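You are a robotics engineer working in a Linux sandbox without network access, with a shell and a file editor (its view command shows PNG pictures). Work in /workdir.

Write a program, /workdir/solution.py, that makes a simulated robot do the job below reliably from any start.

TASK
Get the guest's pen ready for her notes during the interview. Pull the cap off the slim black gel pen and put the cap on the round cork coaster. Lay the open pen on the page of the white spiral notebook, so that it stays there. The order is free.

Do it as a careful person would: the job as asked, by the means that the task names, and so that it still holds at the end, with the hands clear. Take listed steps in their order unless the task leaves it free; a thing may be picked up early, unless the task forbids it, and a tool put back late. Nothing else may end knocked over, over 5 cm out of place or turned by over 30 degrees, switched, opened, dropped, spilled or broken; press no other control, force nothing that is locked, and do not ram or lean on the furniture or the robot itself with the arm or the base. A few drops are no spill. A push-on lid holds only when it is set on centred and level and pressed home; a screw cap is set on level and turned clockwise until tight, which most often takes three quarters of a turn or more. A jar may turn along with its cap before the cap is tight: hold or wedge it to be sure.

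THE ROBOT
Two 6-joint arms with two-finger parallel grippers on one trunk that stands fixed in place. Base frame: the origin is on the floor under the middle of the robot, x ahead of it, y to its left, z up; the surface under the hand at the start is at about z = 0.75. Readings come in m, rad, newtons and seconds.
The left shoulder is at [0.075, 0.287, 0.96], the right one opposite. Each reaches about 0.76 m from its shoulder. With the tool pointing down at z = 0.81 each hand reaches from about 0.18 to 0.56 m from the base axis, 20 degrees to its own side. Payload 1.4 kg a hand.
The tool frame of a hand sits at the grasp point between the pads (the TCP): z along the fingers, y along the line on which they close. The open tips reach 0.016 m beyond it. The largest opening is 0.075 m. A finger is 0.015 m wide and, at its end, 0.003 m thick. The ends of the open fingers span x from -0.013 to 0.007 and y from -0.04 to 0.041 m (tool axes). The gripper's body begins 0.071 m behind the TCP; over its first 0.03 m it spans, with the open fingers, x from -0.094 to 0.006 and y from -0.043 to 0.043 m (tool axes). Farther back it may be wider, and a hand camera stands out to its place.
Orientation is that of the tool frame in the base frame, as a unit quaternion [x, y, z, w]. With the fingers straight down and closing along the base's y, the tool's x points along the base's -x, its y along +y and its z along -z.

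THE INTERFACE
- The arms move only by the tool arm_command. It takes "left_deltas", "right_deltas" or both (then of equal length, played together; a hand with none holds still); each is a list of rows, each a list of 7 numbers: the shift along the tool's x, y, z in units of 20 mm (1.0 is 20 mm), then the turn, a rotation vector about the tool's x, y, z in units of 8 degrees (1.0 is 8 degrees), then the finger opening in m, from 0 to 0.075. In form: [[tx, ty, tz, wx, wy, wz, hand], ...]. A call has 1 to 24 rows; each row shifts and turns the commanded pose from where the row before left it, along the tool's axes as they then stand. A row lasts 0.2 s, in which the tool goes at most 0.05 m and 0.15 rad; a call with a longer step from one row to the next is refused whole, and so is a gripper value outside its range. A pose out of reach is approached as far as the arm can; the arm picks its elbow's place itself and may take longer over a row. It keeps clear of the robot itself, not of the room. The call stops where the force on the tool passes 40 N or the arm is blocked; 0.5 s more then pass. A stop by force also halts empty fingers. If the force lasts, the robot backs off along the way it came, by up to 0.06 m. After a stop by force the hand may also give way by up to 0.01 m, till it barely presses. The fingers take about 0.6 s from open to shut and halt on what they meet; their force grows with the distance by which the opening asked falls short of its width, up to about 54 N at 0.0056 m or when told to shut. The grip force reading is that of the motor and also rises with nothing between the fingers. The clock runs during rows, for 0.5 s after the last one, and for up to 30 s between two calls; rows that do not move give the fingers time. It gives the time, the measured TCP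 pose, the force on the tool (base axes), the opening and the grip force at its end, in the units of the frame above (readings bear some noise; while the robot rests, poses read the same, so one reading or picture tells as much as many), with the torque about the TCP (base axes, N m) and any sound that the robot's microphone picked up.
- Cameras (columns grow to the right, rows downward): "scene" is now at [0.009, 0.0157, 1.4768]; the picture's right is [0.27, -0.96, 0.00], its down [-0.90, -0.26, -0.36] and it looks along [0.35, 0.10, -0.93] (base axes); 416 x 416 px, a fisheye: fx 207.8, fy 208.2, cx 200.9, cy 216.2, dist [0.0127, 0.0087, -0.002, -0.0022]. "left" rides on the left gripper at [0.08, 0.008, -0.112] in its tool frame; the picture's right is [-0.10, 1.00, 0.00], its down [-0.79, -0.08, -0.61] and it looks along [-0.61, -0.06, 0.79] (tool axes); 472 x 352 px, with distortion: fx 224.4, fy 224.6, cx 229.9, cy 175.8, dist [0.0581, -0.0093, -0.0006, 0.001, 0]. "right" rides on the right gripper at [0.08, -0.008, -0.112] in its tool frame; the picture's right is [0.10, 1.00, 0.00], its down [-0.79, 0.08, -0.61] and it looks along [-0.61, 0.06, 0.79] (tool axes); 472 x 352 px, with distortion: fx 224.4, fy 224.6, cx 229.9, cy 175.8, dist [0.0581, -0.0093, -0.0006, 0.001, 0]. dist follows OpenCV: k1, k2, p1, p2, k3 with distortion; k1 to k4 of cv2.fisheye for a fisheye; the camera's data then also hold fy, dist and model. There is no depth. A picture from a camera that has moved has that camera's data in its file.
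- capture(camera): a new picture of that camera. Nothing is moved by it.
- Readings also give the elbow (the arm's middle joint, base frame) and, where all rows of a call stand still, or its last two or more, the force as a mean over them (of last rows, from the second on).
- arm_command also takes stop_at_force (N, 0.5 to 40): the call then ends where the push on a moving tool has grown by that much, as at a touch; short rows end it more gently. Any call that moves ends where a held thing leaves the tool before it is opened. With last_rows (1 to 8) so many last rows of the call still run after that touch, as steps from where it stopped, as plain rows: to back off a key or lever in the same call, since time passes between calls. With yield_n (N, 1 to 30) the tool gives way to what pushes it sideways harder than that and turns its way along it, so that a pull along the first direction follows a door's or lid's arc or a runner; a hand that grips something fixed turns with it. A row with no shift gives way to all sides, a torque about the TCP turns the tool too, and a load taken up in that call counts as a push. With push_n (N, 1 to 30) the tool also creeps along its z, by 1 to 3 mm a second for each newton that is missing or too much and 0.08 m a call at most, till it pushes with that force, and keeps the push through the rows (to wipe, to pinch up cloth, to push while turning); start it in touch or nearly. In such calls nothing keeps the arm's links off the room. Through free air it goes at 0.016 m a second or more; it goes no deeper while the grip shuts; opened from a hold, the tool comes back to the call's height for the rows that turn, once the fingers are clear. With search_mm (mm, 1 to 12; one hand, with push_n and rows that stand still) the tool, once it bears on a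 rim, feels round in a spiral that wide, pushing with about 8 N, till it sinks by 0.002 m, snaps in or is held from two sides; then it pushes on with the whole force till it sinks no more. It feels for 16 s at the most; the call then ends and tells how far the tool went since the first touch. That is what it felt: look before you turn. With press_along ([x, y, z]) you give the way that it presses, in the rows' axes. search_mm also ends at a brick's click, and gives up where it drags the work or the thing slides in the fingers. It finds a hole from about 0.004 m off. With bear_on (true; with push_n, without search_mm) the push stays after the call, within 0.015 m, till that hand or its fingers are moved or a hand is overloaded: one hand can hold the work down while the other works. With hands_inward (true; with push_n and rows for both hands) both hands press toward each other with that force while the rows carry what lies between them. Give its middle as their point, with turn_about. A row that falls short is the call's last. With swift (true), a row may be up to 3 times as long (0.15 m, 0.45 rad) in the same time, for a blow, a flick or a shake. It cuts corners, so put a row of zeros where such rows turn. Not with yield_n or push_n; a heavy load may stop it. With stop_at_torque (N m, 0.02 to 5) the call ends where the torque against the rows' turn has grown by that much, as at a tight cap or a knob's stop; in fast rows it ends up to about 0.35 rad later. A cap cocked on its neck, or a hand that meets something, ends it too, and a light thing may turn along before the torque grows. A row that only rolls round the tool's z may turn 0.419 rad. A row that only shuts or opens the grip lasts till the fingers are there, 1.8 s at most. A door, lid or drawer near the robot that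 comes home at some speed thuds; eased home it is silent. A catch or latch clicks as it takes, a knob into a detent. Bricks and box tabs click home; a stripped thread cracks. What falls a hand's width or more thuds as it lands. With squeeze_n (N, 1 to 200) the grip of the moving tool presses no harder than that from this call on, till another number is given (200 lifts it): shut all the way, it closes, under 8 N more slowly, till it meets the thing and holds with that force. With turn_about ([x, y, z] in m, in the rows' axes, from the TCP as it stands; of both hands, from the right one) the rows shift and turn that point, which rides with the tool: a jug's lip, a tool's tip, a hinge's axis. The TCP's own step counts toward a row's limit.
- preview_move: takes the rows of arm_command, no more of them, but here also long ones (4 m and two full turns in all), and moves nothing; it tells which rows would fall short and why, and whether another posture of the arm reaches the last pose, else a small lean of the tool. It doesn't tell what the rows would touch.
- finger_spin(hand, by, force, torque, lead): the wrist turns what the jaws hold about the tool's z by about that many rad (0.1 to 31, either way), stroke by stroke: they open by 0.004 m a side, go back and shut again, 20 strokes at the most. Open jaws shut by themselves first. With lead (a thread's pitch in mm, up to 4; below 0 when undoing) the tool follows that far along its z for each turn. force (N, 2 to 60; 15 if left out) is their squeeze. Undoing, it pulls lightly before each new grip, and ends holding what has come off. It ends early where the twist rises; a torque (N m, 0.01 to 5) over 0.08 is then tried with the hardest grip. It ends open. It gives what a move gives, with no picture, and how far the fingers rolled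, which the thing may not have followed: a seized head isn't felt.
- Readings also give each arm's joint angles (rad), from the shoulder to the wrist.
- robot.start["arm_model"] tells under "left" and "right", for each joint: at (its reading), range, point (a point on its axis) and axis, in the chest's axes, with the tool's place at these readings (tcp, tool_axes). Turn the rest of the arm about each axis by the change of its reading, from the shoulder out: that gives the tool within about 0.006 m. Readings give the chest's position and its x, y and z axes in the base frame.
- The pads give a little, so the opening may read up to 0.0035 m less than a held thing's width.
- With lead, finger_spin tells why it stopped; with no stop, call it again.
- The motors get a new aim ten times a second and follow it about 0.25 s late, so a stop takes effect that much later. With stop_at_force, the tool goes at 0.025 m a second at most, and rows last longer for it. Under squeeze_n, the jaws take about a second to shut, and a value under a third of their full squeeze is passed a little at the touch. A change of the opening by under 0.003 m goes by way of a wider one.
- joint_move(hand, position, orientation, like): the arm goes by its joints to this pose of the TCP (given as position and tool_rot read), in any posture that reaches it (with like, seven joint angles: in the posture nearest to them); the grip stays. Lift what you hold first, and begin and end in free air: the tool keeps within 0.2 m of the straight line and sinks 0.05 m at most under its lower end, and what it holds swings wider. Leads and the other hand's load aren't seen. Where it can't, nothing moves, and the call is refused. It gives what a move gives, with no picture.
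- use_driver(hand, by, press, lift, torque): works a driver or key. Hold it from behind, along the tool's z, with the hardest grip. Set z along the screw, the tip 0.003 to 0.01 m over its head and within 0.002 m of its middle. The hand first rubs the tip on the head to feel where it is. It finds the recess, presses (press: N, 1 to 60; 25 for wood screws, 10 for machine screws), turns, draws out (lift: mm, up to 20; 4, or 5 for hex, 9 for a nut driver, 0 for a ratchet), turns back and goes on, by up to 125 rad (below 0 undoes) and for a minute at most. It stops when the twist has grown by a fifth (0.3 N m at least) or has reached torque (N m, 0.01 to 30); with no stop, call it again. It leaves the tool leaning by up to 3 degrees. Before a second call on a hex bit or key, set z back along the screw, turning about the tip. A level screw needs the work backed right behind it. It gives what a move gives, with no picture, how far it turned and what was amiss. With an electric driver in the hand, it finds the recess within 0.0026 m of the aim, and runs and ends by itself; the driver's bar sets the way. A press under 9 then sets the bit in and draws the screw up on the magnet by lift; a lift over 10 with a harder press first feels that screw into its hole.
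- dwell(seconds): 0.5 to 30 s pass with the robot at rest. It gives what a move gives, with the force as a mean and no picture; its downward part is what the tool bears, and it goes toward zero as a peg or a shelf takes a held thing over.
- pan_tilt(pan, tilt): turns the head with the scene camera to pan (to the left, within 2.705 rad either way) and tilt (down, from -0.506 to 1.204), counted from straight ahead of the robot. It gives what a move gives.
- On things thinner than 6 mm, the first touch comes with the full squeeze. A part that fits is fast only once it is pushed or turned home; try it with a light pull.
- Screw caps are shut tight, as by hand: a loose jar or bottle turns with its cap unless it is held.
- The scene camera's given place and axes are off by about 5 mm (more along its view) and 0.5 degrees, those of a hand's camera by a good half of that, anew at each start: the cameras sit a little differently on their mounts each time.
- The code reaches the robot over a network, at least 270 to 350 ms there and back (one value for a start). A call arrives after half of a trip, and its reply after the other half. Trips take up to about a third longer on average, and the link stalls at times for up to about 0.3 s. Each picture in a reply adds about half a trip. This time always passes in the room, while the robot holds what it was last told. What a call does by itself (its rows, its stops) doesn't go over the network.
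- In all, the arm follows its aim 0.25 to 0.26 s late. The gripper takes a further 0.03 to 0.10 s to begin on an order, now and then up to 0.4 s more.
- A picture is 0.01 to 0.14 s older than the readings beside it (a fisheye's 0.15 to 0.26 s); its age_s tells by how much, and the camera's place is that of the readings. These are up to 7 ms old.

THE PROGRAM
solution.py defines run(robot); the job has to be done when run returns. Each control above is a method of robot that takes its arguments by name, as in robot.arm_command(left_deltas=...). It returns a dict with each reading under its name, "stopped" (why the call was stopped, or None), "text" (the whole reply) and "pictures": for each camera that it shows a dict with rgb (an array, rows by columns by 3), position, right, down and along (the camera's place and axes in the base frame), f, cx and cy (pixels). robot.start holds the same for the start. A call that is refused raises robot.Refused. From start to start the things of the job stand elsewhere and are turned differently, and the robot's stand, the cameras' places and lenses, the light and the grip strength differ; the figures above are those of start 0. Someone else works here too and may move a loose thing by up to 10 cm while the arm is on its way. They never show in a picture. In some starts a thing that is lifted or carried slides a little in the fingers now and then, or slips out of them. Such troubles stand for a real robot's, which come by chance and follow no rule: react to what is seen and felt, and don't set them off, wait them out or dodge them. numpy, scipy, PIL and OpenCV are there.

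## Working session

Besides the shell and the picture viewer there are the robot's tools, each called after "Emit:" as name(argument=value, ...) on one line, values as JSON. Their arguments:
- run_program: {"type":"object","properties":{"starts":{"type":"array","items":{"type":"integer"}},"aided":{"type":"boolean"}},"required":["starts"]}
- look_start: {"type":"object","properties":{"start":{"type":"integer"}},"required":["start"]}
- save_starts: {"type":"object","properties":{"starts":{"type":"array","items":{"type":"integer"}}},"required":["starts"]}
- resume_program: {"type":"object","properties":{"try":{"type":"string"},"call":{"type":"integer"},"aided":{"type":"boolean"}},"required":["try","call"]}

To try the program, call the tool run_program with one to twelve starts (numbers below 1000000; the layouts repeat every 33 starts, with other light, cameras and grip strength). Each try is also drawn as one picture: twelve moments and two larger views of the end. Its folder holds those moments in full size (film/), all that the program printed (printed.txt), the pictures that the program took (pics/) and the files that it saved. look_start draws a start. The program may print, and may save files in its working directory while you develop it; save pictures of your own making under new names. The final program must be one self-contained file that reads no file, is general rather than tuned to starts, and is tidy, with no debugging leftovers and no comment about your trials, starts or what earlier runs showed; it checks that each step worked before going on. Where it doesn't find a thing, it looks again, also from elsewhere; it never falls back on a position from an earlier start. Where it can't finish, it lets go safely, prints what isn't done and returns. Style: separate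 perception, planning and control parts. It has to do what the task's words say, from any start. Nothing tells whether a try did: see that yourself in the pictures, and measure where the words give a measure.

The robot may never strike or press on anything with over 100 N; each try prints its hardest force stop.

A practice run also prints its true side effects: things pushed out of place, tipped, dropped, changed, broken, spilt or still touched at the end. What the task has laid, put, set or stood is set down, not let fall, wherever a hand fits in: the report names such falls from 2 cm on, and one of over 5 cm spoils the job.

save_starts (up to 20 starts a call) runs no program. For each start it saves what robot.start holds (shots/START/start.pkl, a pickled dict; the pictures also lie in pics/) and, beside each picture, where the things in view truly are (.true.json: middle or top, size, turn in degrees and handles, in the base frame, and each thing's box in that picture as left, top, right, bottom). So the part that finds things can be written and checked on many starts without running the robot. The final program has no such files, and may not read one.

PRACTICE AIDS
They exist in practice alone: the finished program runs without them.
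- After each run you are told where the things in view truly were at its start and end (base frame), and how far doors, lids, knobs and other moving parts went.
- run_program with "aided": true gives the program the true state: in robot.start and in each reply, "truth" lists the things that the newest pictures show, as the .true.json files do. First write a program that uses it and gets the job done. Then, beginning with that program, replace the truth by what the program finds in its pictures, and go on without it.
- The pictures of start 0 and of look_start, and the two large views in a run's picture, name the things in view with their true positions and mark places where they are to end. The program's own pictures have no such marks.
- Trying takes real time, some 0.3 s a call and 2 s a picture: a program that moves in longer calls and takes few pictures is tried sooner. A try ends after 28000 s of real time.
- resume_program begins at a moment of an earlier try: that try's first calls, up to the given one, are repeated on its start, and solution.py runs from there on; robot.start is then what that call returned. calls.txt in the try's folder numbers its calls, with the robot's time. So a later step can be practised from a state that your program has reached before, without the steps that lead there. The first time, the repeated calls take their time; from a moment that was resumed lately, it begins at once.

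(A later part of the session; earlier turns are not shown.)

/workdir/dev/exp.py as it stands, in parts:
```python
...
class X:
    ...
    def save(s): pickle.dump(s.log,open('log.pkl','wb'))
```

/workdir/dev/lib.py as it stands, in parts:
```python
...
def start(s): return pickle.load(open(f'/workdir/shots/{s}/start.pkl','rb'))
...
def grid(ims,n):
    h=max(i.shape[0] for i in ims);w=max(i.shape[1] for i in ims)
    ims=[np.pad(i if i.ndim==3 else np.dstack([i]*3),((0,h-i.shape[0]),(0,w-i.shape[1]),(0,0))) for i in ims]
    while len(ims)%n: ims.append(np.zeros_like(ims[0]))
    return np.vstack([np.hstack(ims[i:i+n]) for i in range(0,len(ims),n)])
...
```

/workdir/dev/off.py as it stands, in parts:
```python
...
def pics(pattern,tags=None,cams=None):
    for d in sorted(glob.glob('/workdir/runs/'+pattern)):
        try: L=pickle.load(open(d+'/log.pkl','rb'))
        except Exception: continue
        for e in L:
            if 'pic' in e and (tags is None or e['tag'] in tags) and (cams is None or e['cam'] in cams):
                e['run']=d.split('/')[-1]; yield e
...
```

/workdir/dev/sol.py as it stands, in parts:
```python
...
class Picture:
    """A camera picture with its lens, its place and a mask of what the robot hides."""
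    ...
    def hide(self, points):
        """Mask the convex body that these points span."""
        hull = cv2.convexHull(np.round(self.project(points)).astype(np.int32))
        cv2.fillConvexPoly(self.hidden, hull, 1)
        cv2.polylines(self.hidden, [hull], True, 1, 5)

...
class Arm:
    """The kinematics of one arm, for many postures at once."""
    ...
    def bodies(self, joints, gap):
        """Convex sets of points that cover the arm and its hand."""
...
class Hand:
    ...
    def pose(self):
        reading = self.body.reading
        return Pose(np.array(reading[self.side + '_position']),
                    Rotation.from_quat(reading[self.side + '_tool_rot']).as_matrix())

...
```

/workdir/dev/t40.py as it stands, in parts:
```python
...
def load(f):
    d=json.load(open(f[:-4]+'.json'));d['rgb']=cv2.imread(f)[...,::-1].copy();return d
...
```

Emit:
run_program(starts=[194,500,501,502,503,504,505,506,507,508,516,524], aided=true)

```text
start 194: the program ran to its end; ended at 245 s after 97 calls; force stops 0; side effects: none; picture: runs/030_start194/film.png
truly, at the start (base frame, m): gel pen middle [0.57, -0.089, 0.755], turned -120.0 degrees; coaster middle [0.685, -0.212, 0.753], turned -81.0 degrees; spiral notebook middle [0.701, 0.077, 0.761], turned 45.0 degrees; lid middle [0.34, -0.38, 0.96], turned 20.0 degrees; water bottle middle [0.34, -0.38, 0.856], turned 20.0 degrees; pen cap middle [0.632, -0.126, 0.756], turned -120.0 degrees; tall glass middle [0.41, -0.48, 0.825], turned 0.0 degrees; sponge middle [0.65, -0.44, 0.766]
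truly, at the end (base frame, m): gel pen middle [0.648, 0.089, 0.768], turned -113.0 degrees; coaster middle [0.685, -0.212, 0.753], turned -81.0 degrees; spiral notebook middle [0.701, 0.077, 0.761], turned 45.0 degrees; pen cap middle [0.583, -0.159, 0.756], turned -34.0 degrees; water bottle middle [0.34, -0.38, 0.856], turned 20.0 degrees
truly, parts that move: dial turns from 0 (shut) to 355 (open) degrees: 0 at the start, 0 to 0 on the way, 0 at the end; guest boom arm turns from 0 (shut) to 45 (open) degrees: -0 at the start, -0 to -0 on the way, -0 at the end; guest boom forearm turns from 0 (shut) to 45 (open) degrees: -0 at the start, -0 to -0 on the way, -0 at the end; guest shock mount turns from 0 (shut) to 20 (open) degrees: -0 at the start, -0 to -0 on the way, -0 at the end; guest microphone clamp slides from -2 (shut) to 3 (open) mm: -0 at the start, -0 to -0 on the way, -0 at the end; guest pop screen turns from 0 (shut) to 150 (open) degrees: -0 at the start, -0 to -0 on the way, -0 at the end
calls 97 t 245 cpu 23

start 500: the program ran to its end; ended at 236 s after 94 calls; force stops 0; side effects: none; picture: runs/030_start500/film.png
truly, at the start (base frame, m): gel pen middle [0.52, -0.139, 0.755], turned -120.0 degrees; coaster middle [0.513, -0.319, 0.753], turned 76.0 degrees; spiral notebook middle [0.651, 0.027, 0.761], turned 45.0 degrees; lid middle [0.29, -0.43, 0.96], turned 20.0 degrees; water bottle middle [0.29, -0.43, 0.856], turned 20.0 degrees; tall glass middle [0.36, -0.53, 0.825], turned 0.0 degrees; mug middle [0.37, -0.69, 0.797], turned -160.0 degrees; dial middle [0.52, -0.62, 0.798], turned to 0.0 degrees (shut 0.0, open 355.0); kitchen timer middle [0.52, -0.62, 0.767], turned 10.0 degrees; sponge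 middle [0.6, -0.49, 0.766]
truly, at the end (base frame, m): gel pen middle [0.615, 0.035, 0.768], turned -116.0 degrees; coaster middle [0.513, -0.319, 0.753], turned 76.0 degrees; spiral notebook middle [0.651, 0.027, 0.761], turned 45.0 degrees; pen cap middle [0.572, -0.199, 0.755], turned 118.0 degrees
truly, parts that move: dial turns from 0 (shut) to 355 (open) degrees: 0 at the start, 0 to 0 on the way, 0 at the end; guest boom forearm turns from 0 (shut) to 45 (open) degrees: -0 at the start, -0 to -0 on the way, -0 at the end; guest boom arm turns from 0 (shut) to 45 (open) degrees: -0 at the start, -0 to -0 on the way, -0 at the end; guest shock mount turns from 0 (shut) to 20 (open) degrees: -0 at the start, -0 to -0 on the way, -0 at the end; guest microphone clamp slides from -2 (shut) to 3 (open) mm: -0 at the start, -0 to -0 on the way, -0 at the end; guest pop screen turns from 0 (shut) to 150 (open) degrees: -0 at the start, -0 to -0 on the way, -0 at the end
calls 94 t 235 cpu 22

start 501: the program ran to its end; ended at 241 s after 98 calls; force stops 0; side effects: none; picture: runs/030_start501/film.png
truly, at the start (base frame, m): gel pen middle [0.47, -0.089, 0.755], turned -120.0 degrees; coaster middle [0.4, -0.237, 0.753], turned -156.0 degrees; spiral notebook middle [0.601, 0.077, 0.761], turned 45.0 degrees; lid middle [0.24, -0.38, 0.96], turned 19.0 degrees; water bottle middle [0.24, -0.38, 0.856], turned 19.0 degrees; pen cap middle [0.532, -0.126, 0.756], turned -120.0 degrees; tall glass middle [0.31, -0.48, 0.825], turned 0.0 degrees
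truly, at the end (base frame, m): gel pen middle [0.588, 0.071, 0.768], turned -117.0 degrees; coaster middle [0.4, -0.237, 0.753], turned -156.0 degrees; spiral notebook middle [0.601, 0.077, 0.761], turned 45.0 degrees; pen cap middle [0.569, -0.19, 0.755], turned -88.0 degrees; water bottle middle [0.24, -0.38, 0.856], turned 19.0 degrees; sponge middle [0.55, -0.44, 0.766]; marker pen cap middle [0.643, -0.385, 0.759], turned 85.0 degrees
truly, parts that move: dial turns from 0 (shut) to 355 (open) degrees: 0 at the start, 0 to 0 on the way, 0 at the end; guest boom forearm turns from 0 (shut) to 45 (open) degrees: -0 at the start, -0 to -0 on the way, -0 at the end; guest boom arm turns from 0 (shut) to 45 (open) degrees: -0 at the start, -0 to -0 on the way, -0 at the end; guest shock mount turns from 0 (shut) to 20 (open) degrees: -0 at the start, -0 to -0 on the way, -0 at the end; guest microphone clamp slides from -2 (shut) to 3 (open) mm: -0 at the start, -0 to -0 on the way, -0 at the end; guest pop screen turns from 0 (shut) to 150 (open) degrees: -0 at the start, -0 to -0 on the way, -0 at the end
calls 98 t 240 cpu 21

start 502: the program ran to its end; ended at 256 s after 103 calls; force stops 0; side effects: none; picture: runs/030_start502/film.png
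truly, at the start (base frame, m): gel pen middle [0.52, -0.139, 0.755], turned -120.0 degrees; coaster middle [0.463, -0.327, 0.753], turned -79.0 degrees; spiral notebook middle [0.651, 0.027, 0.761], turned 45.0 degrees; pen cap middle [0.582, -0.176, 0.756], turned -120.0 degrees; water bottle middle [0.29, -0.43, 0.856], turned 20.0 degrees; sponge middle [0.6, -0.49, 0.766]; marker pen cap middle [0.693, -0.435, 0.759], turned 85.0 degrees; guest pop screen middle [0.766, 0.281, 1.06], turned to -0.0 degrees (shut 0.0, open 150.0); highlighter cap middle [0.684, -0.504, 0.759], turned 98.0 degrees
truly, at the end (base frame, m): gel pen middle [0.648, 0.041, 0.768], turned -113.0 degrees; coaster middle [0.463, -0.327, 0.753], turned -79.0 degrees; spiral notebook middle [0.651, 0.027, 0.761], turned 45.0 degrees; pen cap middle [0.567, -0.189, 0.755], turned 54.0 degrees
truly, parts that move: guest pop screen turns from 0 (shut) to 150 (open) degrees: -0 at the start, -0 to -0 on the way, -0 at the end; dial turns from 0 (shut) to 355 (open) degrees: 0 at the start, 0 to 0 on the way, 0 at the end; guest boom forearm turns from 0 (shut) to 45 (open) degrees: -0 at the start, -0 to -0 on the way, -0 at the end; guest boom arm turns from 0 (shut) to 45 (open) degrees: -0 at the start, -0 to -0 on the way, -0 at the end; guest shock mount turns from 0 (shut) to 20 (open) degrees: -0 at the start, -0 to -0 on the way, -0 at the end; guest microphone clamp slides from -2 (shut) to 3 (open) mm: -0 at the start, -0 to -0 on the way, -0 at the end
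calls 103 t 256 cpu 22

start 503: the program ran to its end; ended at 237 s after 100 calls; force stops 0; side effects: none; picture: runs/030_start503/film.png
truly, at the start (base frame, m): gel pen middle [0.47, -0.089, 0.755], turned -120.0 degrees; coaster middle [0.432, -0.281, 0.753], turned -10.0 degrees; spiral notebook middle [0.601, 0.077, 0.761], turned 45.0 degrees; lid middle [0.24, -0.38, 0.96], turned 20.0 degrees; water bottle middle [0.24, -0.38, 0.856], turned 20.0 degrees; pen cap middle [0.532, -0.126, 0.756], turned -120.0 degrees; tall glass middle [0.31, -0.48, 0.825], turned 0.0 degrees; guest pop screen middle [0.716, 0.331, 1.06], turned to -0.0 degrees (shut 0.0, open 150.0); guest microphone middle [0.786, 0.294, 0.982], turned -28.0 degrees; sponge middle [0.55, -0.44, 0.766]
truly, at the end (base frame, m): gel pen middle [0.578, 0.07, 0.768], turned 66.0 degrees; coaster middle [0.432, -0.281, 0.753], turned -10.0 degrees; spiral notebook middle [0.601, 0.077, 0.761], turned 45.0 degrees; pen cap middle [0.541, -0.149, 0.757], turned -99.0 degrees; water bottle middle [0.24, -0.38, 0.856], turned 20.0 degrees; sponge middle [0.55, -0.44, 0.766]; marker pen cap middle [0.643, -0.385, 0.759], turned 85.0 degrees; tall glass middle [0.31, -0.48, 0.825], turned 0.0 degrees
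truly, parts that move: guest pop screen turns from 0 (shut) to 150 (open) degrees: -0 at the start, -0 to -0 on the way, -0 at the end; dial turns from 0 (shut) to 355 (open) degrees: 0 at the start, 0 to 0 on the way, 0 at the end; guest boom forearm turns from 0 (shut) to 45 (open) degrees: -0 at the start, -0 to -0 on the way, -0 at the end; guest boom arm turns from 0 (shut) to 45 (open) degrees: -0 at the start, -0 to -0 on the way, -0 at the end; guest shock mount turns from 0 (shut) to 20 (open) degrees: -0 at the start, -0 to -0 on the way, -0 at the end; guest microphone clamp slides from -2 (shut) to 3 (open) mm: -0 at the start, -0 to -0 on the way, -0 at the end
calls 100 t 237 cpu 19

start 504: the program ran to its end; ended at 226 s after 97 calls; force stops 0; side effects: none; picture: runs/030_start504/film.png
truly, at the start (base frame, m): gel pen middle [0.47, -0.139, 0.755], turned -120.0 degrees; coaster middle [0.631, -0.239, 0.753], turned 77.0 degrees; spiral notebook middle [0.601, 0.027, 0.761], turned 45.0 degrees; lid middle [0.24, -0.43, 0.96], turned 20.0 degrees; water bottle middle [0.24, -0.43, 0.856], turned 20.0 degrees; tall glass middle [0.31, -0.53, 0.825], turned 0.0 degrees; mug middle [0.32, -0.69, 0.797], turned -160.0 degrees; dial middle [0.47, -0.62, 0.798], turned to 0.0 degrees (shut 0.0, open 355.0); kitchen timer middle [0.47, -0.62, 0.767], turned 10.0 degrees; pen cap middle [0.532, -0.176, 0.756], turned -120.0 degrees; sponge middle [0.55, -0.49, 0.766]
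truly, at the end (base frame, m): gel pen middle [0.6, 0.024, 0.768], turned -116.0 degrees; coaster middle [0.631, -0.239, 0.753], turned 77.0 degrees; spiral notebook middle [0.601, 0.027, 0.761], turned 45.0 degrees; pen cap middle [0.542, -0.193, 0.757], turned 130.0 degrees; lid middle [0.24, -0.43, 0.96], turned 20.0 degrees; water bottle middle [0.24, -0.43, 0.856], turned 20.0 degrees; guest boom forearm middle [0.831, 0.051, 0.947], turned to -0.0 degrees (shut 0.0, open 45.0)
truly, parts that move: dial turns from 0 (shut) to 355 (open) degrees: 0 at the start, 0 to 0 on the way, 0 at the end; guest pop screen turns from 0 (shut) to 150 (open) degrees: -0 at the start, -0 to -0 on the way, -0 at the end; guest boom forearm turns from 0 (shut) to 45 (open) degrees: -0 at the start, -0 to -0 on the way, -0 at the end; guest boom arm turns from 0 (shut) to 45 (open) degrees: -0 at the start, -0 to -0 on the way, -0 at the end; guest shock mount turns from 0 (shut) to 20 (open) degrees: -0 at the start, -0 to -0 on the way, -0 at the end; guest microphone clamp slides from -2 (shut) to 3 (open) mm: -0 at the start, -0 to -0 on the way, -0 at the end
calls 97 t 225 cpu 21

start 505: the program ran to its end; ended at 336 s after 146 calls; force stops 0; side effects: none; picture: runs/030_start505/film.png
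truly, at the start (base frame, m): gel pen middle [0.52, -0.089, 0.755], turned -120.0 degrees; coaster middle [0.513, -0.317, 0.753], turned 2.0 degrees; spiral notebook middle [0.651, 0.077, 0.761], turned 45.0 degrees; lid middle [0.29, -0.38, 0.96], turned 20.0 degrees; water bottle middle [0.29, -0.38, 0.856], turned 20.0 degrees; pen cap middle [0.582, -0.126, 0.756], turned -120.0 degrees; tall glass middle [0.36, -0.48, 0.825], turned 0.0 degrees
truly, at the end (base frame, m): gel pen middle [0.635, 0.095, 0.768], turned -115.0 degrees; coaster middle [0.513, -0.317, 0.753], turned 2.0 degrees; spiral notebook middle [0.651, 0.077, 0.761], turned 45.0 degrees; pen cap middle [0.526, -0.172, 0.755], turned 26.0 degrees; water bottle middle [0.29, -0.38, 0.856], turned 20.0 degrees; sponge middle [0.6, -0.44, 0.766]
truly, parts that move: dial turns from 0 (shut) to 355 (open) degrees: 0 at the start, 0 to 0 on the way, 0 at the end; guest boom forearm turns from 0 (shut) to 45 (open) degrees: -0 at the start, -0 to -0 on the way, -0 at the end; guest boom arm turns from 0 (shut) to 45 (open) degrees: -0 at the start, -0 to -0 on the way, -0 at the end; guest shock mount turns from 0 (shut) to 20 (open) degrees: -0 at the start, -0 to -0 on the way, -0 at the end; guest microphone clamp slides from -2 (shut) to 3 (open) mm: -0 at the start, -0 to -0 on the way, -0 at the end; guest pop screen turns from 0 (shut) to 150 (open) degrees: -0 at the start, -0 to -0 on the way, -0 at the end
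Setback: the right hand lost its hold.
Setback: the right hand lost its hold.
calls 146 t 336 cpu 36

start 506: the program ran to its end; ended at 233 s after 99 calls; force stops 0; side effects: none; picture: runs/030_start506/film.png
truly, at the start (base frame, m): gel pen middle [0.47, -0.189, 0.755], turned -120.0 degrees; coaster middle [0.391, -0.341, 0.753], turned 158.0 degrees; spiral notebook middle [0.601, -0.023, 0.761], turned 45.0 degrees; water bottle middle [0.24, -0.48, 0.856], turned 20.0 degrees; pen cap middle [0.532, -0.226, 0.756], turned -120.0 degrees; tall glass middle [0.31, -0.58, 0.825], turned 0.0 degrees; sponge middle [0.55, -0.54, 0.766]
truly, at the end (base frame, m): gel pen middle [0.589, -0.036, 0.768], turned -117.0 degrees; coaster middle [0.391, -0.341, 0.753], turned 158.0 degrees; spiral notebook middle [0.601, -0.024, 0.761], turned 45.0 degrees; pen cap middle [0.532, -0.233, 0.757], turned 82.0 degrees; lid middle [0.24, -0.48, 0.96], turned 20.0 degrees; guest boom forearm middle [0.831, 0.001, 0.947], turned to -0.0 degrees (shut 0.0, open 45.0); guest pop screen middle [0.716, 0.231, 1.06], turned to -0.0 degrees (shut 0.0, open 150.0)
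truly, parts that move: dial turns from 0 (shut) to 355 (open) degrees: 0 at the start, 0 to 0 on the way, 0 at the end; guest boom forearm turns from 0 (shut) to 45 (open) degrees: -0 at the start, -0 to -0 on the way, -0 at the end; guest boom arm turns from 0 (shut) to 45 (open) degrees: -0 at the start, -0 to -0 on the way, -0 at the end; guest shock mount turns from 0 (shut) to 20 (open) degrees: -0 at the start, -0 to -0 on the way, -0 at the end; guest microphone clamp slides from -2 (shut) to 3 (open) mm: -0 at the start, -0 to -0 on the way, -0 at the end; guest pop screen turns from 0 (shut) to 150 (open) degrees: -0 at the start, -0 to -0 on the way, -0 at the end
calls 99 t 233 cpu 20

start 507: the program ran to its end; ended at 238 s after 100 calls; force stops 0; side effects: none; picture: runs/030_start507/film.png
truly, at the start (base frame, m): gel pen middle [0.52, -0.139, 0.755], turned -120.0 degrees; coaster middle [0.551, -0.317, 0.753], turned 173.0 degrees; spiral notebook middle [0.651, 0.027, 0.761], turned 45.0 degrees; lid middle [0.29, -0.43, 0.96], turned 20.0 degrees; water bottle middle [0.29, -0.43, 0.856], turned 20.0 degrees; tall glass middle [0.36, -0.53, 0.825], turned 0.0 degrees; mug middle [0.37, -0.69, 0.797], turned -160.0 degrees; dial middle [0.52, -0.62, 0.798], turned to 0.0 degrees (shut 0.0, open 355.0); kitchen timer middle [0.52, -0.62, 0.767], turned 10.0 degrees; sponge middle [0.6, -0.49, 0.766]
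truly, at the end (base frame, m): gel pen middle [0.614, 0.007, 0.768], turned -118.0 degrees; coaster middle [0.551, -0.317, 0.753], turned 173.0 degrees; spiral notebook middle [0.651, 0.027, 0.761], turned 45.0 degrees; pen cap middle [0.583, -0.195, 0.757], turned 94.0 degrees
truly, parts that move: dial turns from 0 (shut) to 355 (open) degrees: 0 at the start, 0 to 0 on the way, 0 at the end; guest boom forearm turns from 0 (shut) to 45 (open) degrees: -0 at the start, -0 to -0 on the way, -0 at the end; guest boom arm turns from 0 (shut) to 45 (open) degrees: -0 at the start, -0 to -0 on the way, -0 at the end; guest shock mount turns from 0 (shut) to 20 (open) degrees: -0 at the start, -0 to -0 on the way, -0 at the end; guest microphone clamp slides from -2 (shut) to 3 (open) mm: -0 at the start, -0 to -0 on the way, -0 at the end; guest pop screen turns from 0 (shut) to 150 (open) degrees: -0 at the start, -0 to -0 on the way, -0 at the end
calls 100 t 237 cpu 22

start 508: the program ran to its end; ended at 332 s after 140 calls; force stops 0; side effects: none; picture: runs/030_start508/film.png
truly, at the start (base frame, m): gel pen middle [0.52, -0.139, 0.755], turned -120.0 degrees; coaster middle [0.559, -0.333, 0.753], turned -121.0 degrees; spiral notebook middle [0.651, 0.027, 0.761], turned 45.0 degrees; lid middle [0.29, -0.43, 0.96], turned 20.0 degrees; water bottle middle [0.29, -0.43, 0.856], turned 20.0 degrees; pen cap middle [0.582, -0.176, 0.756], turned -120.0 degrees; tall glass middle [0.36, -0.53, 0.825], turned 0.0 degrees
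truly, at the end (base frame, m): gel pen middle [0.644, 0.025, 0.768], turned 64.0 degrees; coaster middle [0.559, -0.333, 0.753], turned -121.0 degrees; spiral notebook middle [0.651, 0.027, 0.761], turned 45.0 degrees; pen cap middle [0.575, -0.154, 0.756], turned 64.0 degrees
truly, parts that move: dial turns from 0 (shut) to 355 (open) degrees: 0 at the start, 0 to 0 on the way, 0 at the end; guest boom forearm turns from 0 (shut) to 45 (open) degrees: -0 at the start, -0 to -0 on the way, -0 at the end; guest boom arm turns from 0 (shut) to 45 (open) degrees: -0 at the start, -0 to -0 on the way, -0 at the end; guest shock mount turns from 0 (shut) to 20 (open) degrees: -0 at the start, -0 to -0 on the way, -0 at the end; guest microphone clamp slides from -2 (shut) to 3 (open) mm: -0 at the start, -0 to -0 on the way, -0 at the end; guest pop screen turns from 0 (shut) to 150 (open) degrees: -0 at the start, -0 to -0 on the way, -0 at the end
Setback: the right hand lost its hold.
Setback: the right hand lost its hold.
calls 140 t 331 cpu 38

start 516: the program crashed; ended at 313 s after 137 calls; force stops 0; side effects: pen is still touched; picture: runs/030_start516/film.png
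truly, at the start (base frame, m): gel pen middle [0.57, -0.189, 0.755], turned -120.0 degrees; coaster middle [0.678, -0.39, 0.753], turned 7.0 degrees; spiral notebook middle [0.701, -0.023, 0.761], turned 45.0 degrees; lid middle [0.34, -0.48, 0.96], turned 20.0 degrees; water bottle middle [0.34, -0.48, 0.856], turned 20.0 degrees; tall glass middle [0.41, -0.58, 0.825], turned 0.0 degrees; mug middle [0.42, -0.74, 0.797], turned -160.0 degrees; dial middle [0.57, -0.67, 0.798], turned to 0.0 degrees (shut 0.0, open 355.0); kitchen timer middle [0.57, -0.67, 0.767], turned 10.0 degrees; sponge middle [0.65, -0.54, 0.766]
truly, at the end (base frame, m): gel pen middle [0.567, 0.013, 0.822], turned -12.0 degrees; coaster middle [0.678, -0.39, 0.753], turned 7.0 degrees; spiral notebook middle [0.701, -0.023, 0.761], turned 45.0 degrees; pen cap middle [0.595, -0.184, 0.756], turned -91.0 degrees; guest boom forearm middle [0.931, 0.001, 0.947], turned to -0.0 degrees (shut 0.0, open 45.0); guest shock mount middle [0.902, 0.172, 0.954], turned to -0.0 degrees (shut 0.0, open 20.0); guest microphone middle [0.886, 0.194, 0.982], turned -28.0 degrees; guest pop screen middle [0.816, 0.231, 1.06], turned to -0.0 degrees (shut 0.0, open 150.0); guest microphone clamp middle [0.902, 0.162, 0.984], slid to -0.0 (shut -0.002, open 0.003); guest microphone lead middle [0.971, 0.087, 0.892]; guest microphone plug middle [0.961, 0.154, 0.905], turned -28.0 degrees
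truly, parts that move: dial turns from 0 (shut) to 355 (open) degrees: 0 at the start, 0 to 0 on the way, 0 at the end; guest boom forearm turns from 0 (shut) to 45 (open) degrees: -0 at the start, -0 to -0 on the way, -0 at the end; guest boom arm turns from 0 (shut) to 45 (open) degrees: -0 at the start, -0 to -0 on the way, -0 at the end; guest shock mount turns from 0 (shut) to 20 (open) degrees: -0 at the start, -0 to -0 on the way, -0 at the end; guest microphone clamp slides from -2 (shut) to 3 (open) mm: -0 at the start, -0 to -0 on the way, -0 at the end; guest pop screen turns from 0 (shut) to 150 (open) degrees: -0 at the start, -0 to -0 on the way, -0 at the end
Setback: the place to lay it on is not to be seen.
Setback: the place to lay it on is not to be seen.
Setback: the place to lay it on is not to be seen.
Setback: the place to lay it on is not to be seen.
Setback: the place to lay it on is not to be seen.
Setback: the place to lay it on is not to be seen.
Setback: the place to lay it on is not to be seen.
Setback: the place to lay it on is not to be seen.
Setback: the place to lay it on is not to be seen.
Setback: the place to lay it on is not to be seen.
Setback: the place to lay it on is not to be seen.
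Setback: the place to lay it on is not to be seen.
calls 137 t 312 cpu 39
Traceback (most recent call last):
  File "solution.py", line 27, in run
    def run(robot): harness.go(robot,main=main)
                    ~~~~~~~~~~^^^^^^^^^^^^^^^^^
  File "/workdir/dev/harness.py", line 41, in go
    try: (main or S.run)(x)
         ~~~~~~~~~~~~~~~^^^
  File "solution.py", line 12, in main
    R.park();job.persist(lambda:job.deliver(S.OPEN_PEN))
             ~~~~~~~~~~~^^^^^^^^^^^^^^^^^^^^^^^^^^^^^^^^
  File "/workdir/dev/sol.py", line 1355, in persist
    raise Stuck('too many tries failed')
sol.Stuck: too many tries failed

start 524: the program ran to its end; ended at 323 s after 132 calls; force stops 0; side effects: none; picture: runs/030_start524/film.png
truly, at the start (base frame, m): gel pen middle [0.57, -0.089, 0.755], turned -120.0 degrees; coaster middle [0.685, -0.212, 0.753], turned -81.0 degrees; spiral notebook middle [0.701, 0.077, 0.761], turned 45.0 degrees; lid middle [0.34, -0.38, 0.96], turned 20.0 degrees; water bottle middle [0.34, -0.38, 0.856], turned 20.0 degrees; pen cap middle [0.632, -0.126, 0.756], turned -120.0 degrees; tall glass middle [0.41, -0.48, 0.825], turned 0.0 degrees
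truly, at the end (base frame, m): gel pen middle [0.671, 0.12, 0.768], turned -115.0 degrees; coaster middle [0.685, -0.212, 0.753], turned -81.0 degrees; spiral notebook middle [0.701, 0.077, 0.761], turned 45.0 degrees; pen cap middle [0.569, -0.057, 0.756], turned 78.0 degrees; water bottle middle [0.34, -0.38, 0.856], turned 20.0 degrees
truly, parts that move: dial turns from 0 (shut) to 355 (open) degrees: 0 at the start, 0 to 0 on the way, 0 at the end; guest boom arm turns from 0 (shut) to 45 (open) degrees: -0 at the start, -0 to -0 on the way, -0 at the end; guest boom forearm turns from 0 (shut) to 45 (open) degrees: -0 at the start, -0 to -0 on the way, -0 at the end; guest shock mount turns from 0 (shut) to 20 (open) degrees: -0 at the start, -0 to -0 on the way, -0 at the end; guest microphone clamp slides from -2 (shut) to 3 (open) mm: -0 at the start, -0 to -0 on the way, -0 at the end; guest pop screen turns from 0 (shut) to 150 (open) degrees: -0 at the start, -0 to -0 on the way, -0 at the end
Setback: the right hand lost its hold.
calls 132 t 322 cpu 32
```

```bash
cd /workdir; cp dev/sol.py solution.py
```

```text
(no output)
```

```bash
cd /workdir/dev; python show.py 030_start516 0:999 place_now,survey; python - <<'E'
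from show import *
for run in ('030_start505','030_start508','030_start524'):
    L=pickle.load(open('/workdir/runs/'+run+'/log.pkl','rb'));print(run)
    for e in L:
        if 'pic' in e: continue
        t=e['tag']
        if ('grip' in t or 'hold_up' in t or (t.endswith('pick/move/ease_to') and e['kw'].get('right_deltas',[[1]*7])[-1][6]==0)) or t.endswith('uncap/move/ease_to') or 'take_barrel' in t and e['r']['right_finger_gap']<.005:
            P=pose(e['r'],'right');T=e['T']
            print(' ',e['n'],t[-40:],'gap %.4f F %.0f'%(e['r']['right_finger_gap'],e['r']['right_finger_force']),P.place,T['pen cap']['centre'],T['gel pen']['centre'],[l for l in e['r']['text'].splitlines() if 'heard' in l or 'stop' in l])
E
```

```text
28
030_start505
  28 uncap/fetch_by_cap/pick/grip/open_to gap 0.0122 F 54 [ 0.584 -0.12   0.765] [0.587, -0.119, 0.756] [0.524, -0.083, 0.755] []
  29 uncap/fetch_by_cap/pick/move/ease_to gap 0.0000 F 41 [ 0.584 -0.121  0.796] [0.588, -0.124, 0.756] [0.527, -0.086, 0.755] []
  50 uncap/fetch_by_cap/pick/grip/open_to gap 0.0094 F 53 [ 0.59  -0.12   0.765] [0.59, -0.119, 0.759] [0.53, -0.079, 0.756] []
  51 uncap/fetch_by_cap/pick/move/ease_to gap 0.0097 F 54 [ 0.588 -0.122  0.793] [0.587, -0.12, 0.785] [0.527, -0.08, 0.785] []
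  52 uncap/hold_up/move/ease_to gap 0.0000 F 41 [ 0.569 -0.099  0.794] [0.574, -0.091, 0.757] [0.505, -0.069, 0.755] ['stopped in row 16 (right hand): the held thing left the tool; the commanded pose is now the measured one']
  73 uncap/fetch_by_cap/pick/grip/open_to gap 0.0094 F 54 [ 0.572 -0.088  0.764] [0.574, -0.088, 0.759] [0.506, -0.066, 0.756] []
  74 uncap/fetch_by_cap/pick/move/ease_to gap 0.0094 F 54 [ 0.571 -0.089  0.798] [0.573, -0.088, 0.792] [0.505, -0.065, 0.79] []
  75 uncap/hold_up/move/ease_to gap 0.0094 F 54 [ 0.531 -0.102  0.799] [0.531, -0.096, 0.798] [0.462, -0.076, 0.795] []
  87 uncap/take_barrel/grip/open_to gap 0.0094 F 54 [ 0.531 -0.103  0.8  ] [0.531, -0.097, 0.799] [0.462, -0.077, 0.795] []
  88 uncap/move/ease_to gap 0.0094 F 54 [ 0.582 -0.118  0.802] [0.582, -0.112, 0.801] [0.464, -0.077, 0.795] ['heard: pop']
030_start508
  24 uncap/fetch_by_cap/pick/grip/open_to gap 0.0126 F 55 [ 0.586 -0.176  0.771] [0.585, -0.177, 0.758] [0.523, -0.139, 0.756] []
  25 uncap/fetch_by_cap/pick/move/ease_to gap 0.0126 F 55 [ 0.587 -0.176  0.799] [0.586, -0.176, 0.784] [0.525, -0.137, 0.782] []
  26 uncap/hold_up/move/ease_to gap 0.0000 F 42 [ 0.578 -0.168  0.8  ] [0.596, -0.165, 0.756] [0.533, -0.129, 0.755] ['stopped in row 7 (right hand): the held thing left the tool; the commanded pose is now the measured one']
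  45 uncap/fetch_by_cap/pick/grip/open_to gap 0.0131 F 55 [ 0.597 -0.167  0.771] [0.594, -0.167, 0.757] [0.532, -0.131, 0.756] []
  46 uncap/fetch_by_cap/pick/move/ease_to gap 0.0131 F 55 [ 0.599 -0.167  0.801] [0.596, -0.166, 0.786] [0.533, -0.13, 0.785] []
  47 uncap/hold_up/move/ease_to gap 0.0000 F 42 [ 0.56  -0.14   0.791] [0.56, -0.169, 0.755] [0.5, -0.129, 0.755] ['stopped in row 13 (right hand): the held thing left the tool; the commanded pose is now the measured one']
  65 uncap/fetch_by_cap/pick/grip/open_to gap 0.0123 F 55 [ 0.566 -0.164  0.769] [0.563, -0.164, 0.755] [0.502, -0.125, 0.756] []
  66 uncap/fetch_by_cap/pick/move/ease_to gap 0.0123 F 55 [ 0.565 -0.164  0.8  ] [0.562, -0.166, 0.785] [0.502, -0.127, 0.786] []
  67 uncap/hold_up/move/ease_to gap 0.0123 F 55 [ 0.572 -0.102  0.801] [0.572, -0.091, 0.785] [0.501, -0.079, 0.791] []
  79 uncap/take_barrel/grip/open_to gap 0.0123 F 55 [ 0.572 -0.104  0.799] [0.572, -0.093, 0.783] [0.501, -0.081, 0.791] []
  80 uncap/move/ease_to gap 0.0123 F 55 [ 0.626 -0.112  0.805] [0.625, -0.1, 0.789] [0.506, -0.079, 0.792] ['heard: pop']
030_start524
  25 uncap/fetch_by_cap/pick/grip/open_to gap 0.0123 F 56 [ 0.639 -0.128  0.762] [0.635, -0.121, 0.756] [0.572, -0.086, 0.755] []
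  26 uncap/fetch_by_cap/pick/move/ease_to gap 0.0123 F 56 [ 0.637 -0.129  0.795] [0.632, -0.122, 0.787] [0.569, -0.087, 0.789] []
  27 uncap/hold_up/move/ease_to gap 0.0123 F 56 [ 0.598 -0.092  0.797] [0.592, -0.08, 0.791] [0.52, -0.087, 0.787] []
  39 uncap/take_barrel/grip/open_to gap 0.0014 F 56 [ 0.599 -0.094  0.795] [0.593, -0.08, 0.784] [0.521, -0.085, 0.782] []
  64 uncap/fetch_by_cap/pick/grip/open_to gap 0.0126 F 56 [ 0.592 -0.067  0.762] [0.59, -0.065, 0.756] [0.519, -0.08, 0.756] []
  65 uncap/fetch_by_cap/pick/move/ease_to gap 0.0126 F 56 [ 0.592 -0.068  0.8  ] [0.588, -0.064, 0.793] [0.518, -0.08, 0.794] []
  66 uncap/hold_up/move/ease_to gap 0.0126 F 56 [ 0.552 -0.093  0.797] [0.545, -0.083, 0.794] [0.474, -0.088, 0.791] []
  78 uncap/take_barrel/grip/open_to gap 0.0126 F 56 [ 0.552 -0.094  0.799] [0.546, -0.085, 0.795] [0.474, -0.09, 0.792] []
  79 uncap/move/ease_to gap 0.0126 F 56 [ 0.607 -0.093  0.802] [0.6, -0.083, 0.798] [0.48, -0.087, 0.795] ['heard: pop']
```

View /workdir/m.png

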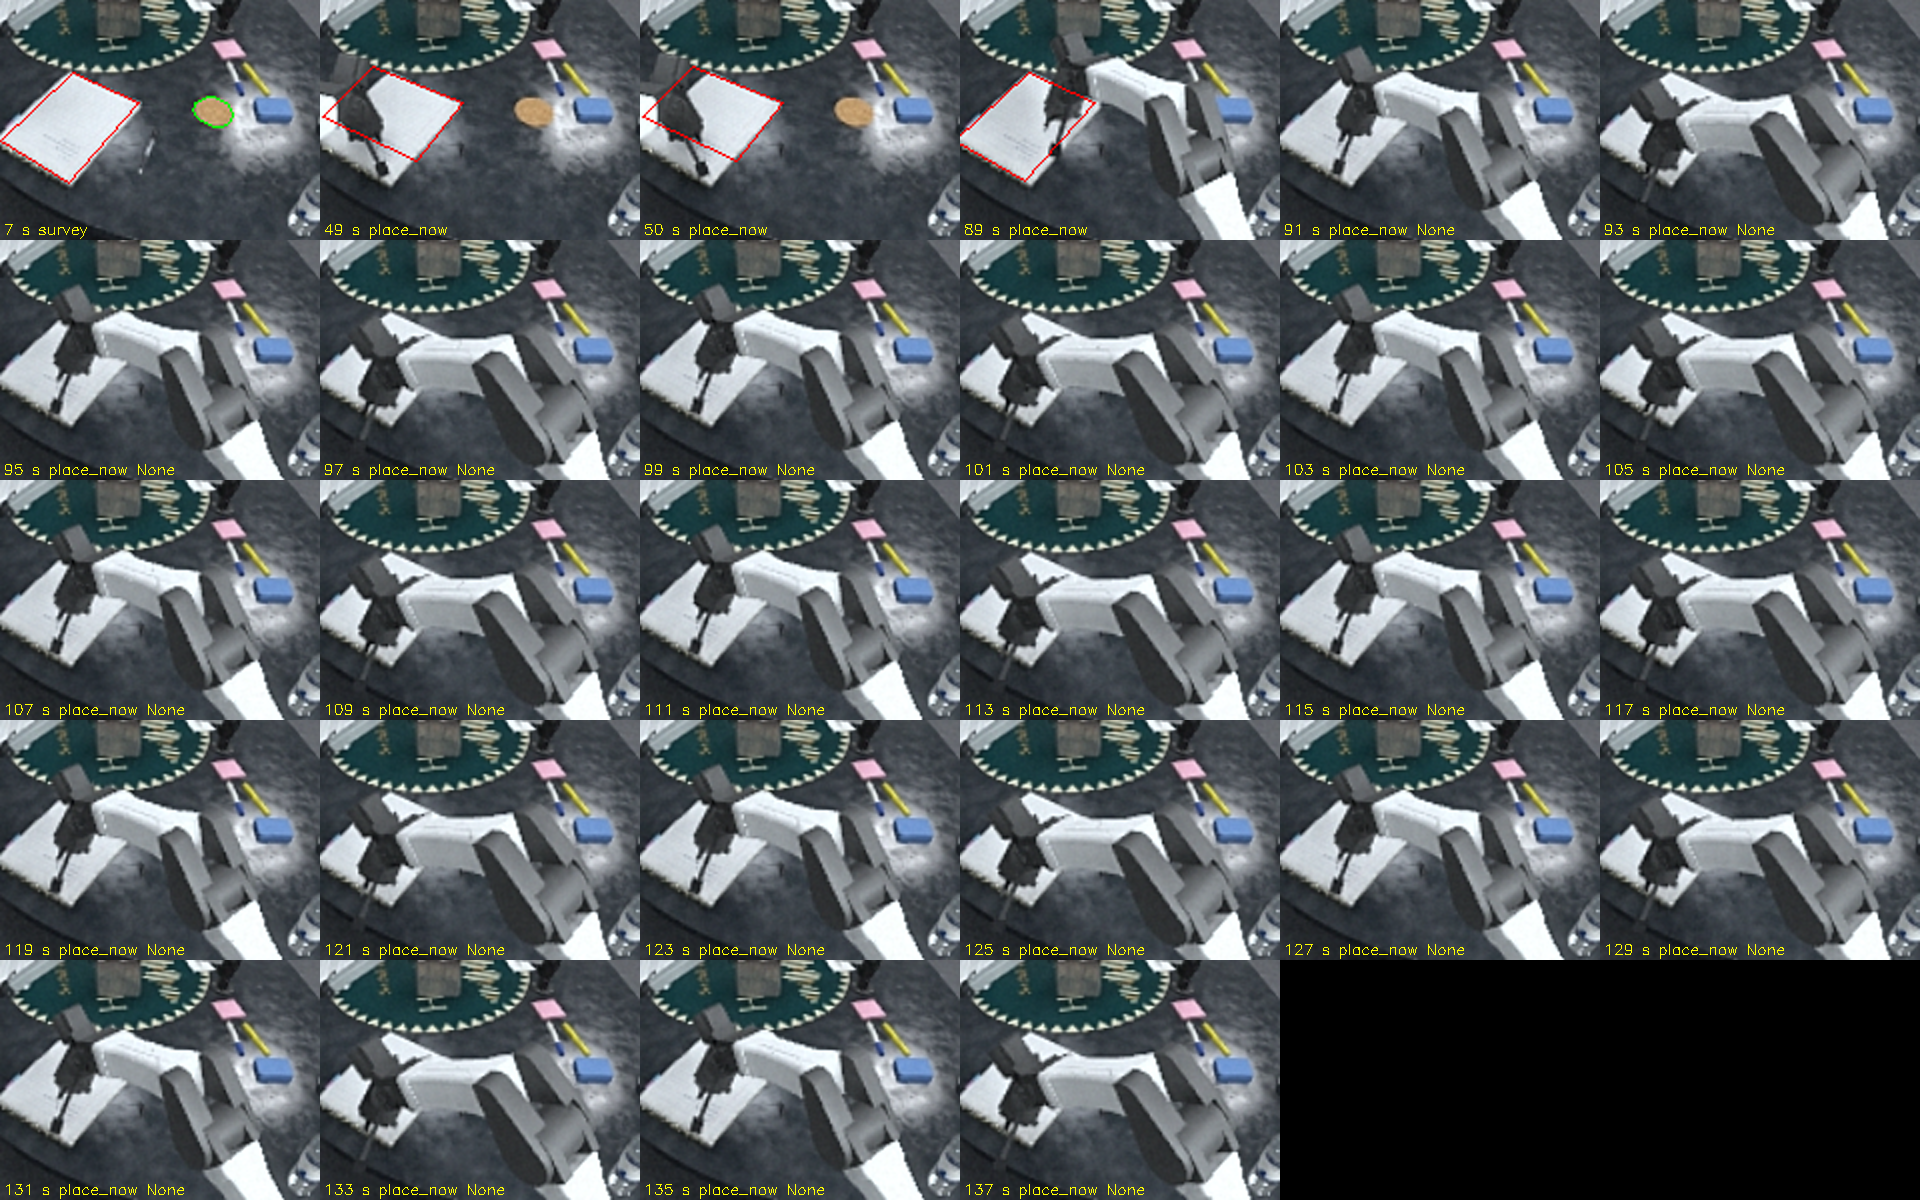

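```bash
cd /workdir/dev; cat > t41.py <<'E'
from show import *
rows=[]
for d in sorted(glob.glob('/workdir/runs/0[123]*')):
    try: L=pickle.load(open(d+'/log.pkl','rb'))
    except Exception: continue
    if int(d.split('/')[-1][:3])<15: continue
    M=[e for e in L if 'pic' not in e]
    for i,e in enumerate(M):
        if 'take_barrel/grip' in e['tag'] and e['kw']['left_deltas'][-1][6]==0 and e['r']['left_finger_gap']>.005:
            b=M[i-1];P=pose(e['r'],'right');Pb=pose(b['r'],'right')
            dp=(np.array(e['T']['gel pen']['centre'])-b['T']['gel pen']['centre'])@P.axes
            dc=(np.array(e['T']['pen cap']['centre'])-b['T']['pen cap']['centre']-(P.place-Pb.place))@P.axes
            nx=M[min(i+1,len(M)-1)]
            rows.append((d.split('/')[-1],dp[2]*1e3,dc[2]*1e3,b['r']['right_finger_gap']*1e3,e['r']['right_finger_gap']*1e3,nx['r']['right_finger_gap']*1e3))
A=np.array([r[1:] for r in rows]);print(len(A),A.mean(0),A.std(0));print(np.percentile(A[:,0],[0,5,25,50,75,95,100]))
for r in rows:
    if abs(r[1])>5 or r[3]-r[5]>1.5: print(r[0],np.round(r[1:],1))
E
python t41.py; cat > t42.py <<'E'
from show import *
import multiprocessing as mp
cv2.setNumThreads(1)
st=pickle.load(open(glob.glob('/workdir/shots/*/start.pkl')[0],'rb'));ARM={s:S.Arm(st,s) for s in('left','right')}
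def scenepic(e):
    p=S.Picture(e['pic'])
    for s,a in ARM.items():
        for pts in a.bodies(np.array(e['r'][s+'_joint angles'])[a.used],e['r'][s+'_finger_gap']): p.hide(pts)
    return p
def data():
    E=[];known={}
    for e in pics('0[123]*',cams=['scene']):
        if int(e['run'][:3])<13: continue
        f=[x for x in e.get('found',[]) if x[0]=='find_page']
        if not f: continue
        if e['tag'].endswith('survey'): known.setdefault(e['run'],f[0][3])
        elif known.get(e['run']) and not (e['run']=='030_start516' and e['n']>97): e['known']=known[e['run']];e['old']=f[0][3];e['r']={k:v for k,v in e['r'].items() if k!='pictures'};E.append(e)
    return E
if __name__=='__main__':
    E=data();pickle.dump(E,open('pagedata.pkl','wb'));print(len(E));ims=[]
    for e in E:
        k,v=e['known'],e['old'];t=np.array(e['T']['spiral notebook']['centre'])
        d=None if v is None else np.linalg.norm(v['middle']-k['middle'])
        if d is None or d>.015:
            print(e['run'],e['n'],d,v and v['heading']-k['heading'],np.round(np.linalg.norm((t-k['middle'])[:2]),3))
            p=scenepic(e);im=e['pic']['rgb'].copy();im[p.hidden>0,0]=255;ims.append(cv2.resize(im[120:240,120:280],None,fx=2,fy=2))
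    save(grid(ims[:18],6),'/workdir/m.png')
E
python t42.py
```

```text
35 [-0.711  0.011 11.931 11.6   11.62 ] [1.08  1.017 1.062 2.076 1.978]
[-2.487 -2.029 -1.312 -0.683  0.     0.254  3.749]
030_start524 [ 3.7  5.1 11.5  1.4  2.1]
124
018_start29 117 0.0561426753904728 93 0.011
018_start29 119 None None 0.011
018_start29 121 0.048662100242385764 90 0.011
018_start29 123 None None 0.011
018_start29 125 0.048662100242385764 90 0.011
018_start29 127 None None 0.011
018_start29 129 0.048662100242385764 90 0.011
018_start29 131 None None 0.011
018_start29 133 0.048662100242385764 90 0.011
018_start29 136 None None 0.011
018_start29 138 0.048662100242385764 90 0.011
018_start29 140 None None 0.011
018_start29 142 0.048662100242385764 90 0.011
018_start29 144 None None 0.011
018_start29 146 0.05261178575186363 93 0.011
018_start29 148 0.06811754546370563 3 0.011
018_start29 150 None None 0.011
018_start29 152 0.048662100242385764 90 0.011
018_start29 155 0.07375635565834313 3 0.011
018_start29 157 None None 0.011
018_start29 159 0.048662100242385764 90 0.011
018_start29 161 0.06811754546370563 3 0.011
018_start29 163 None None 0.011
018_start29 165 0.048662100242385764 90 0.011
018_start29 167 0.07375635565834313 3 0.011
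018_start29 170 None None 0.011
018_start29 172 0.048662100242385764 90 0.011
018_start29 174 0.06811754546370563 3 0.011
018_start29 176 None None 0.011
018_start29 178 0.048662100242385764 90 0.011
018_start29 180 0.07375635565834313 3 0.011
018_start29 182 None None 0.011
018_start29 184 0.048662100242385764 90 0.011
018_start29 187 0.06811754546370563 3 0.011
018_start29 189 None None 0.011
018_start29 191 0.048662100242385764 90 0.011
018_start29 193 0.07375635565834313 3 0.011
018_start29 195 None None 0.011
018_start29 197 0.048662100242385764 90 0.011
018_start29 199 0.06811754546370563 3 0.011
018_start29 202 None None 0.011
018_start29 204 0.048662100242385764 90 0.011
018_start29 206 0.07375635565834313 3 0.011
018_start29 208 None None 0.011
018_start29 210 0.048662100242385764 90 0.011
018_start29 212 0.06811754546370563 3 0.011
018_start29 214 None None 0.011
018_start29 216 0.048662100242385764 90 0.011
018_start29 219 0.06811754546370563 3 0.011
018_start29 221 None None 0.011
018_start29 223 0.048662100242385764 90 0.011
018_start29 225 0.06811754546370563 3 0.011
018_start29 227 None None 0.011
018_start29 229 0.048662100242385764 90 0.011
018_start29 231 0.07375635565834313 3 0.011
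018_start29 234 None None 0.011
018_start29 236 0.048662100242385764 90 0.011
018_start29 238 0.06811754546370563 3 0.011
018_start29 240 None None 0.011
018_start29 242 0.048662100242385764 90 0.011
018_start29 244 0.06811754546370563 3 0.011
018_start29 246 None None 0.011
018_start29 248 0.048662100242385764 90 0.011
018_start29 251 0.06811754546370563 3 0.011
018_start29 253 None None 0.011
018_start29 255 0.048662100242385764 90 0.011
018_start29 257 0.06811754546370563 3 0.011
018_start29 259 None None 0.011
018_start29 261 0.048662100242385764 90 0.011
018_start29 263 0.06811754546370563 3 0.011
018_start29 266 None None 0.011
018_start29 268 0.048662100242385764 90 0.011
018_start29 270 0.06811754546370563 3 0.011
018_start7 65 0.017888543819998323 -6 0.022
030_start507 48 0.03046309242345564 -9 0.004
030_start507 50 0.02529822128134704 -6 0.004
030_start516 49 0.04079215610874232 93 0.007
030_start516 50 0.04079215610874232 93 0.007
030_start516 91 None None 0.007
030_start516 93 None None 0.007
030_start516 95 None None 0.007
030_start516 97 None None 0.007
030_start524 86 0.020000000000000007 0 0.024
```

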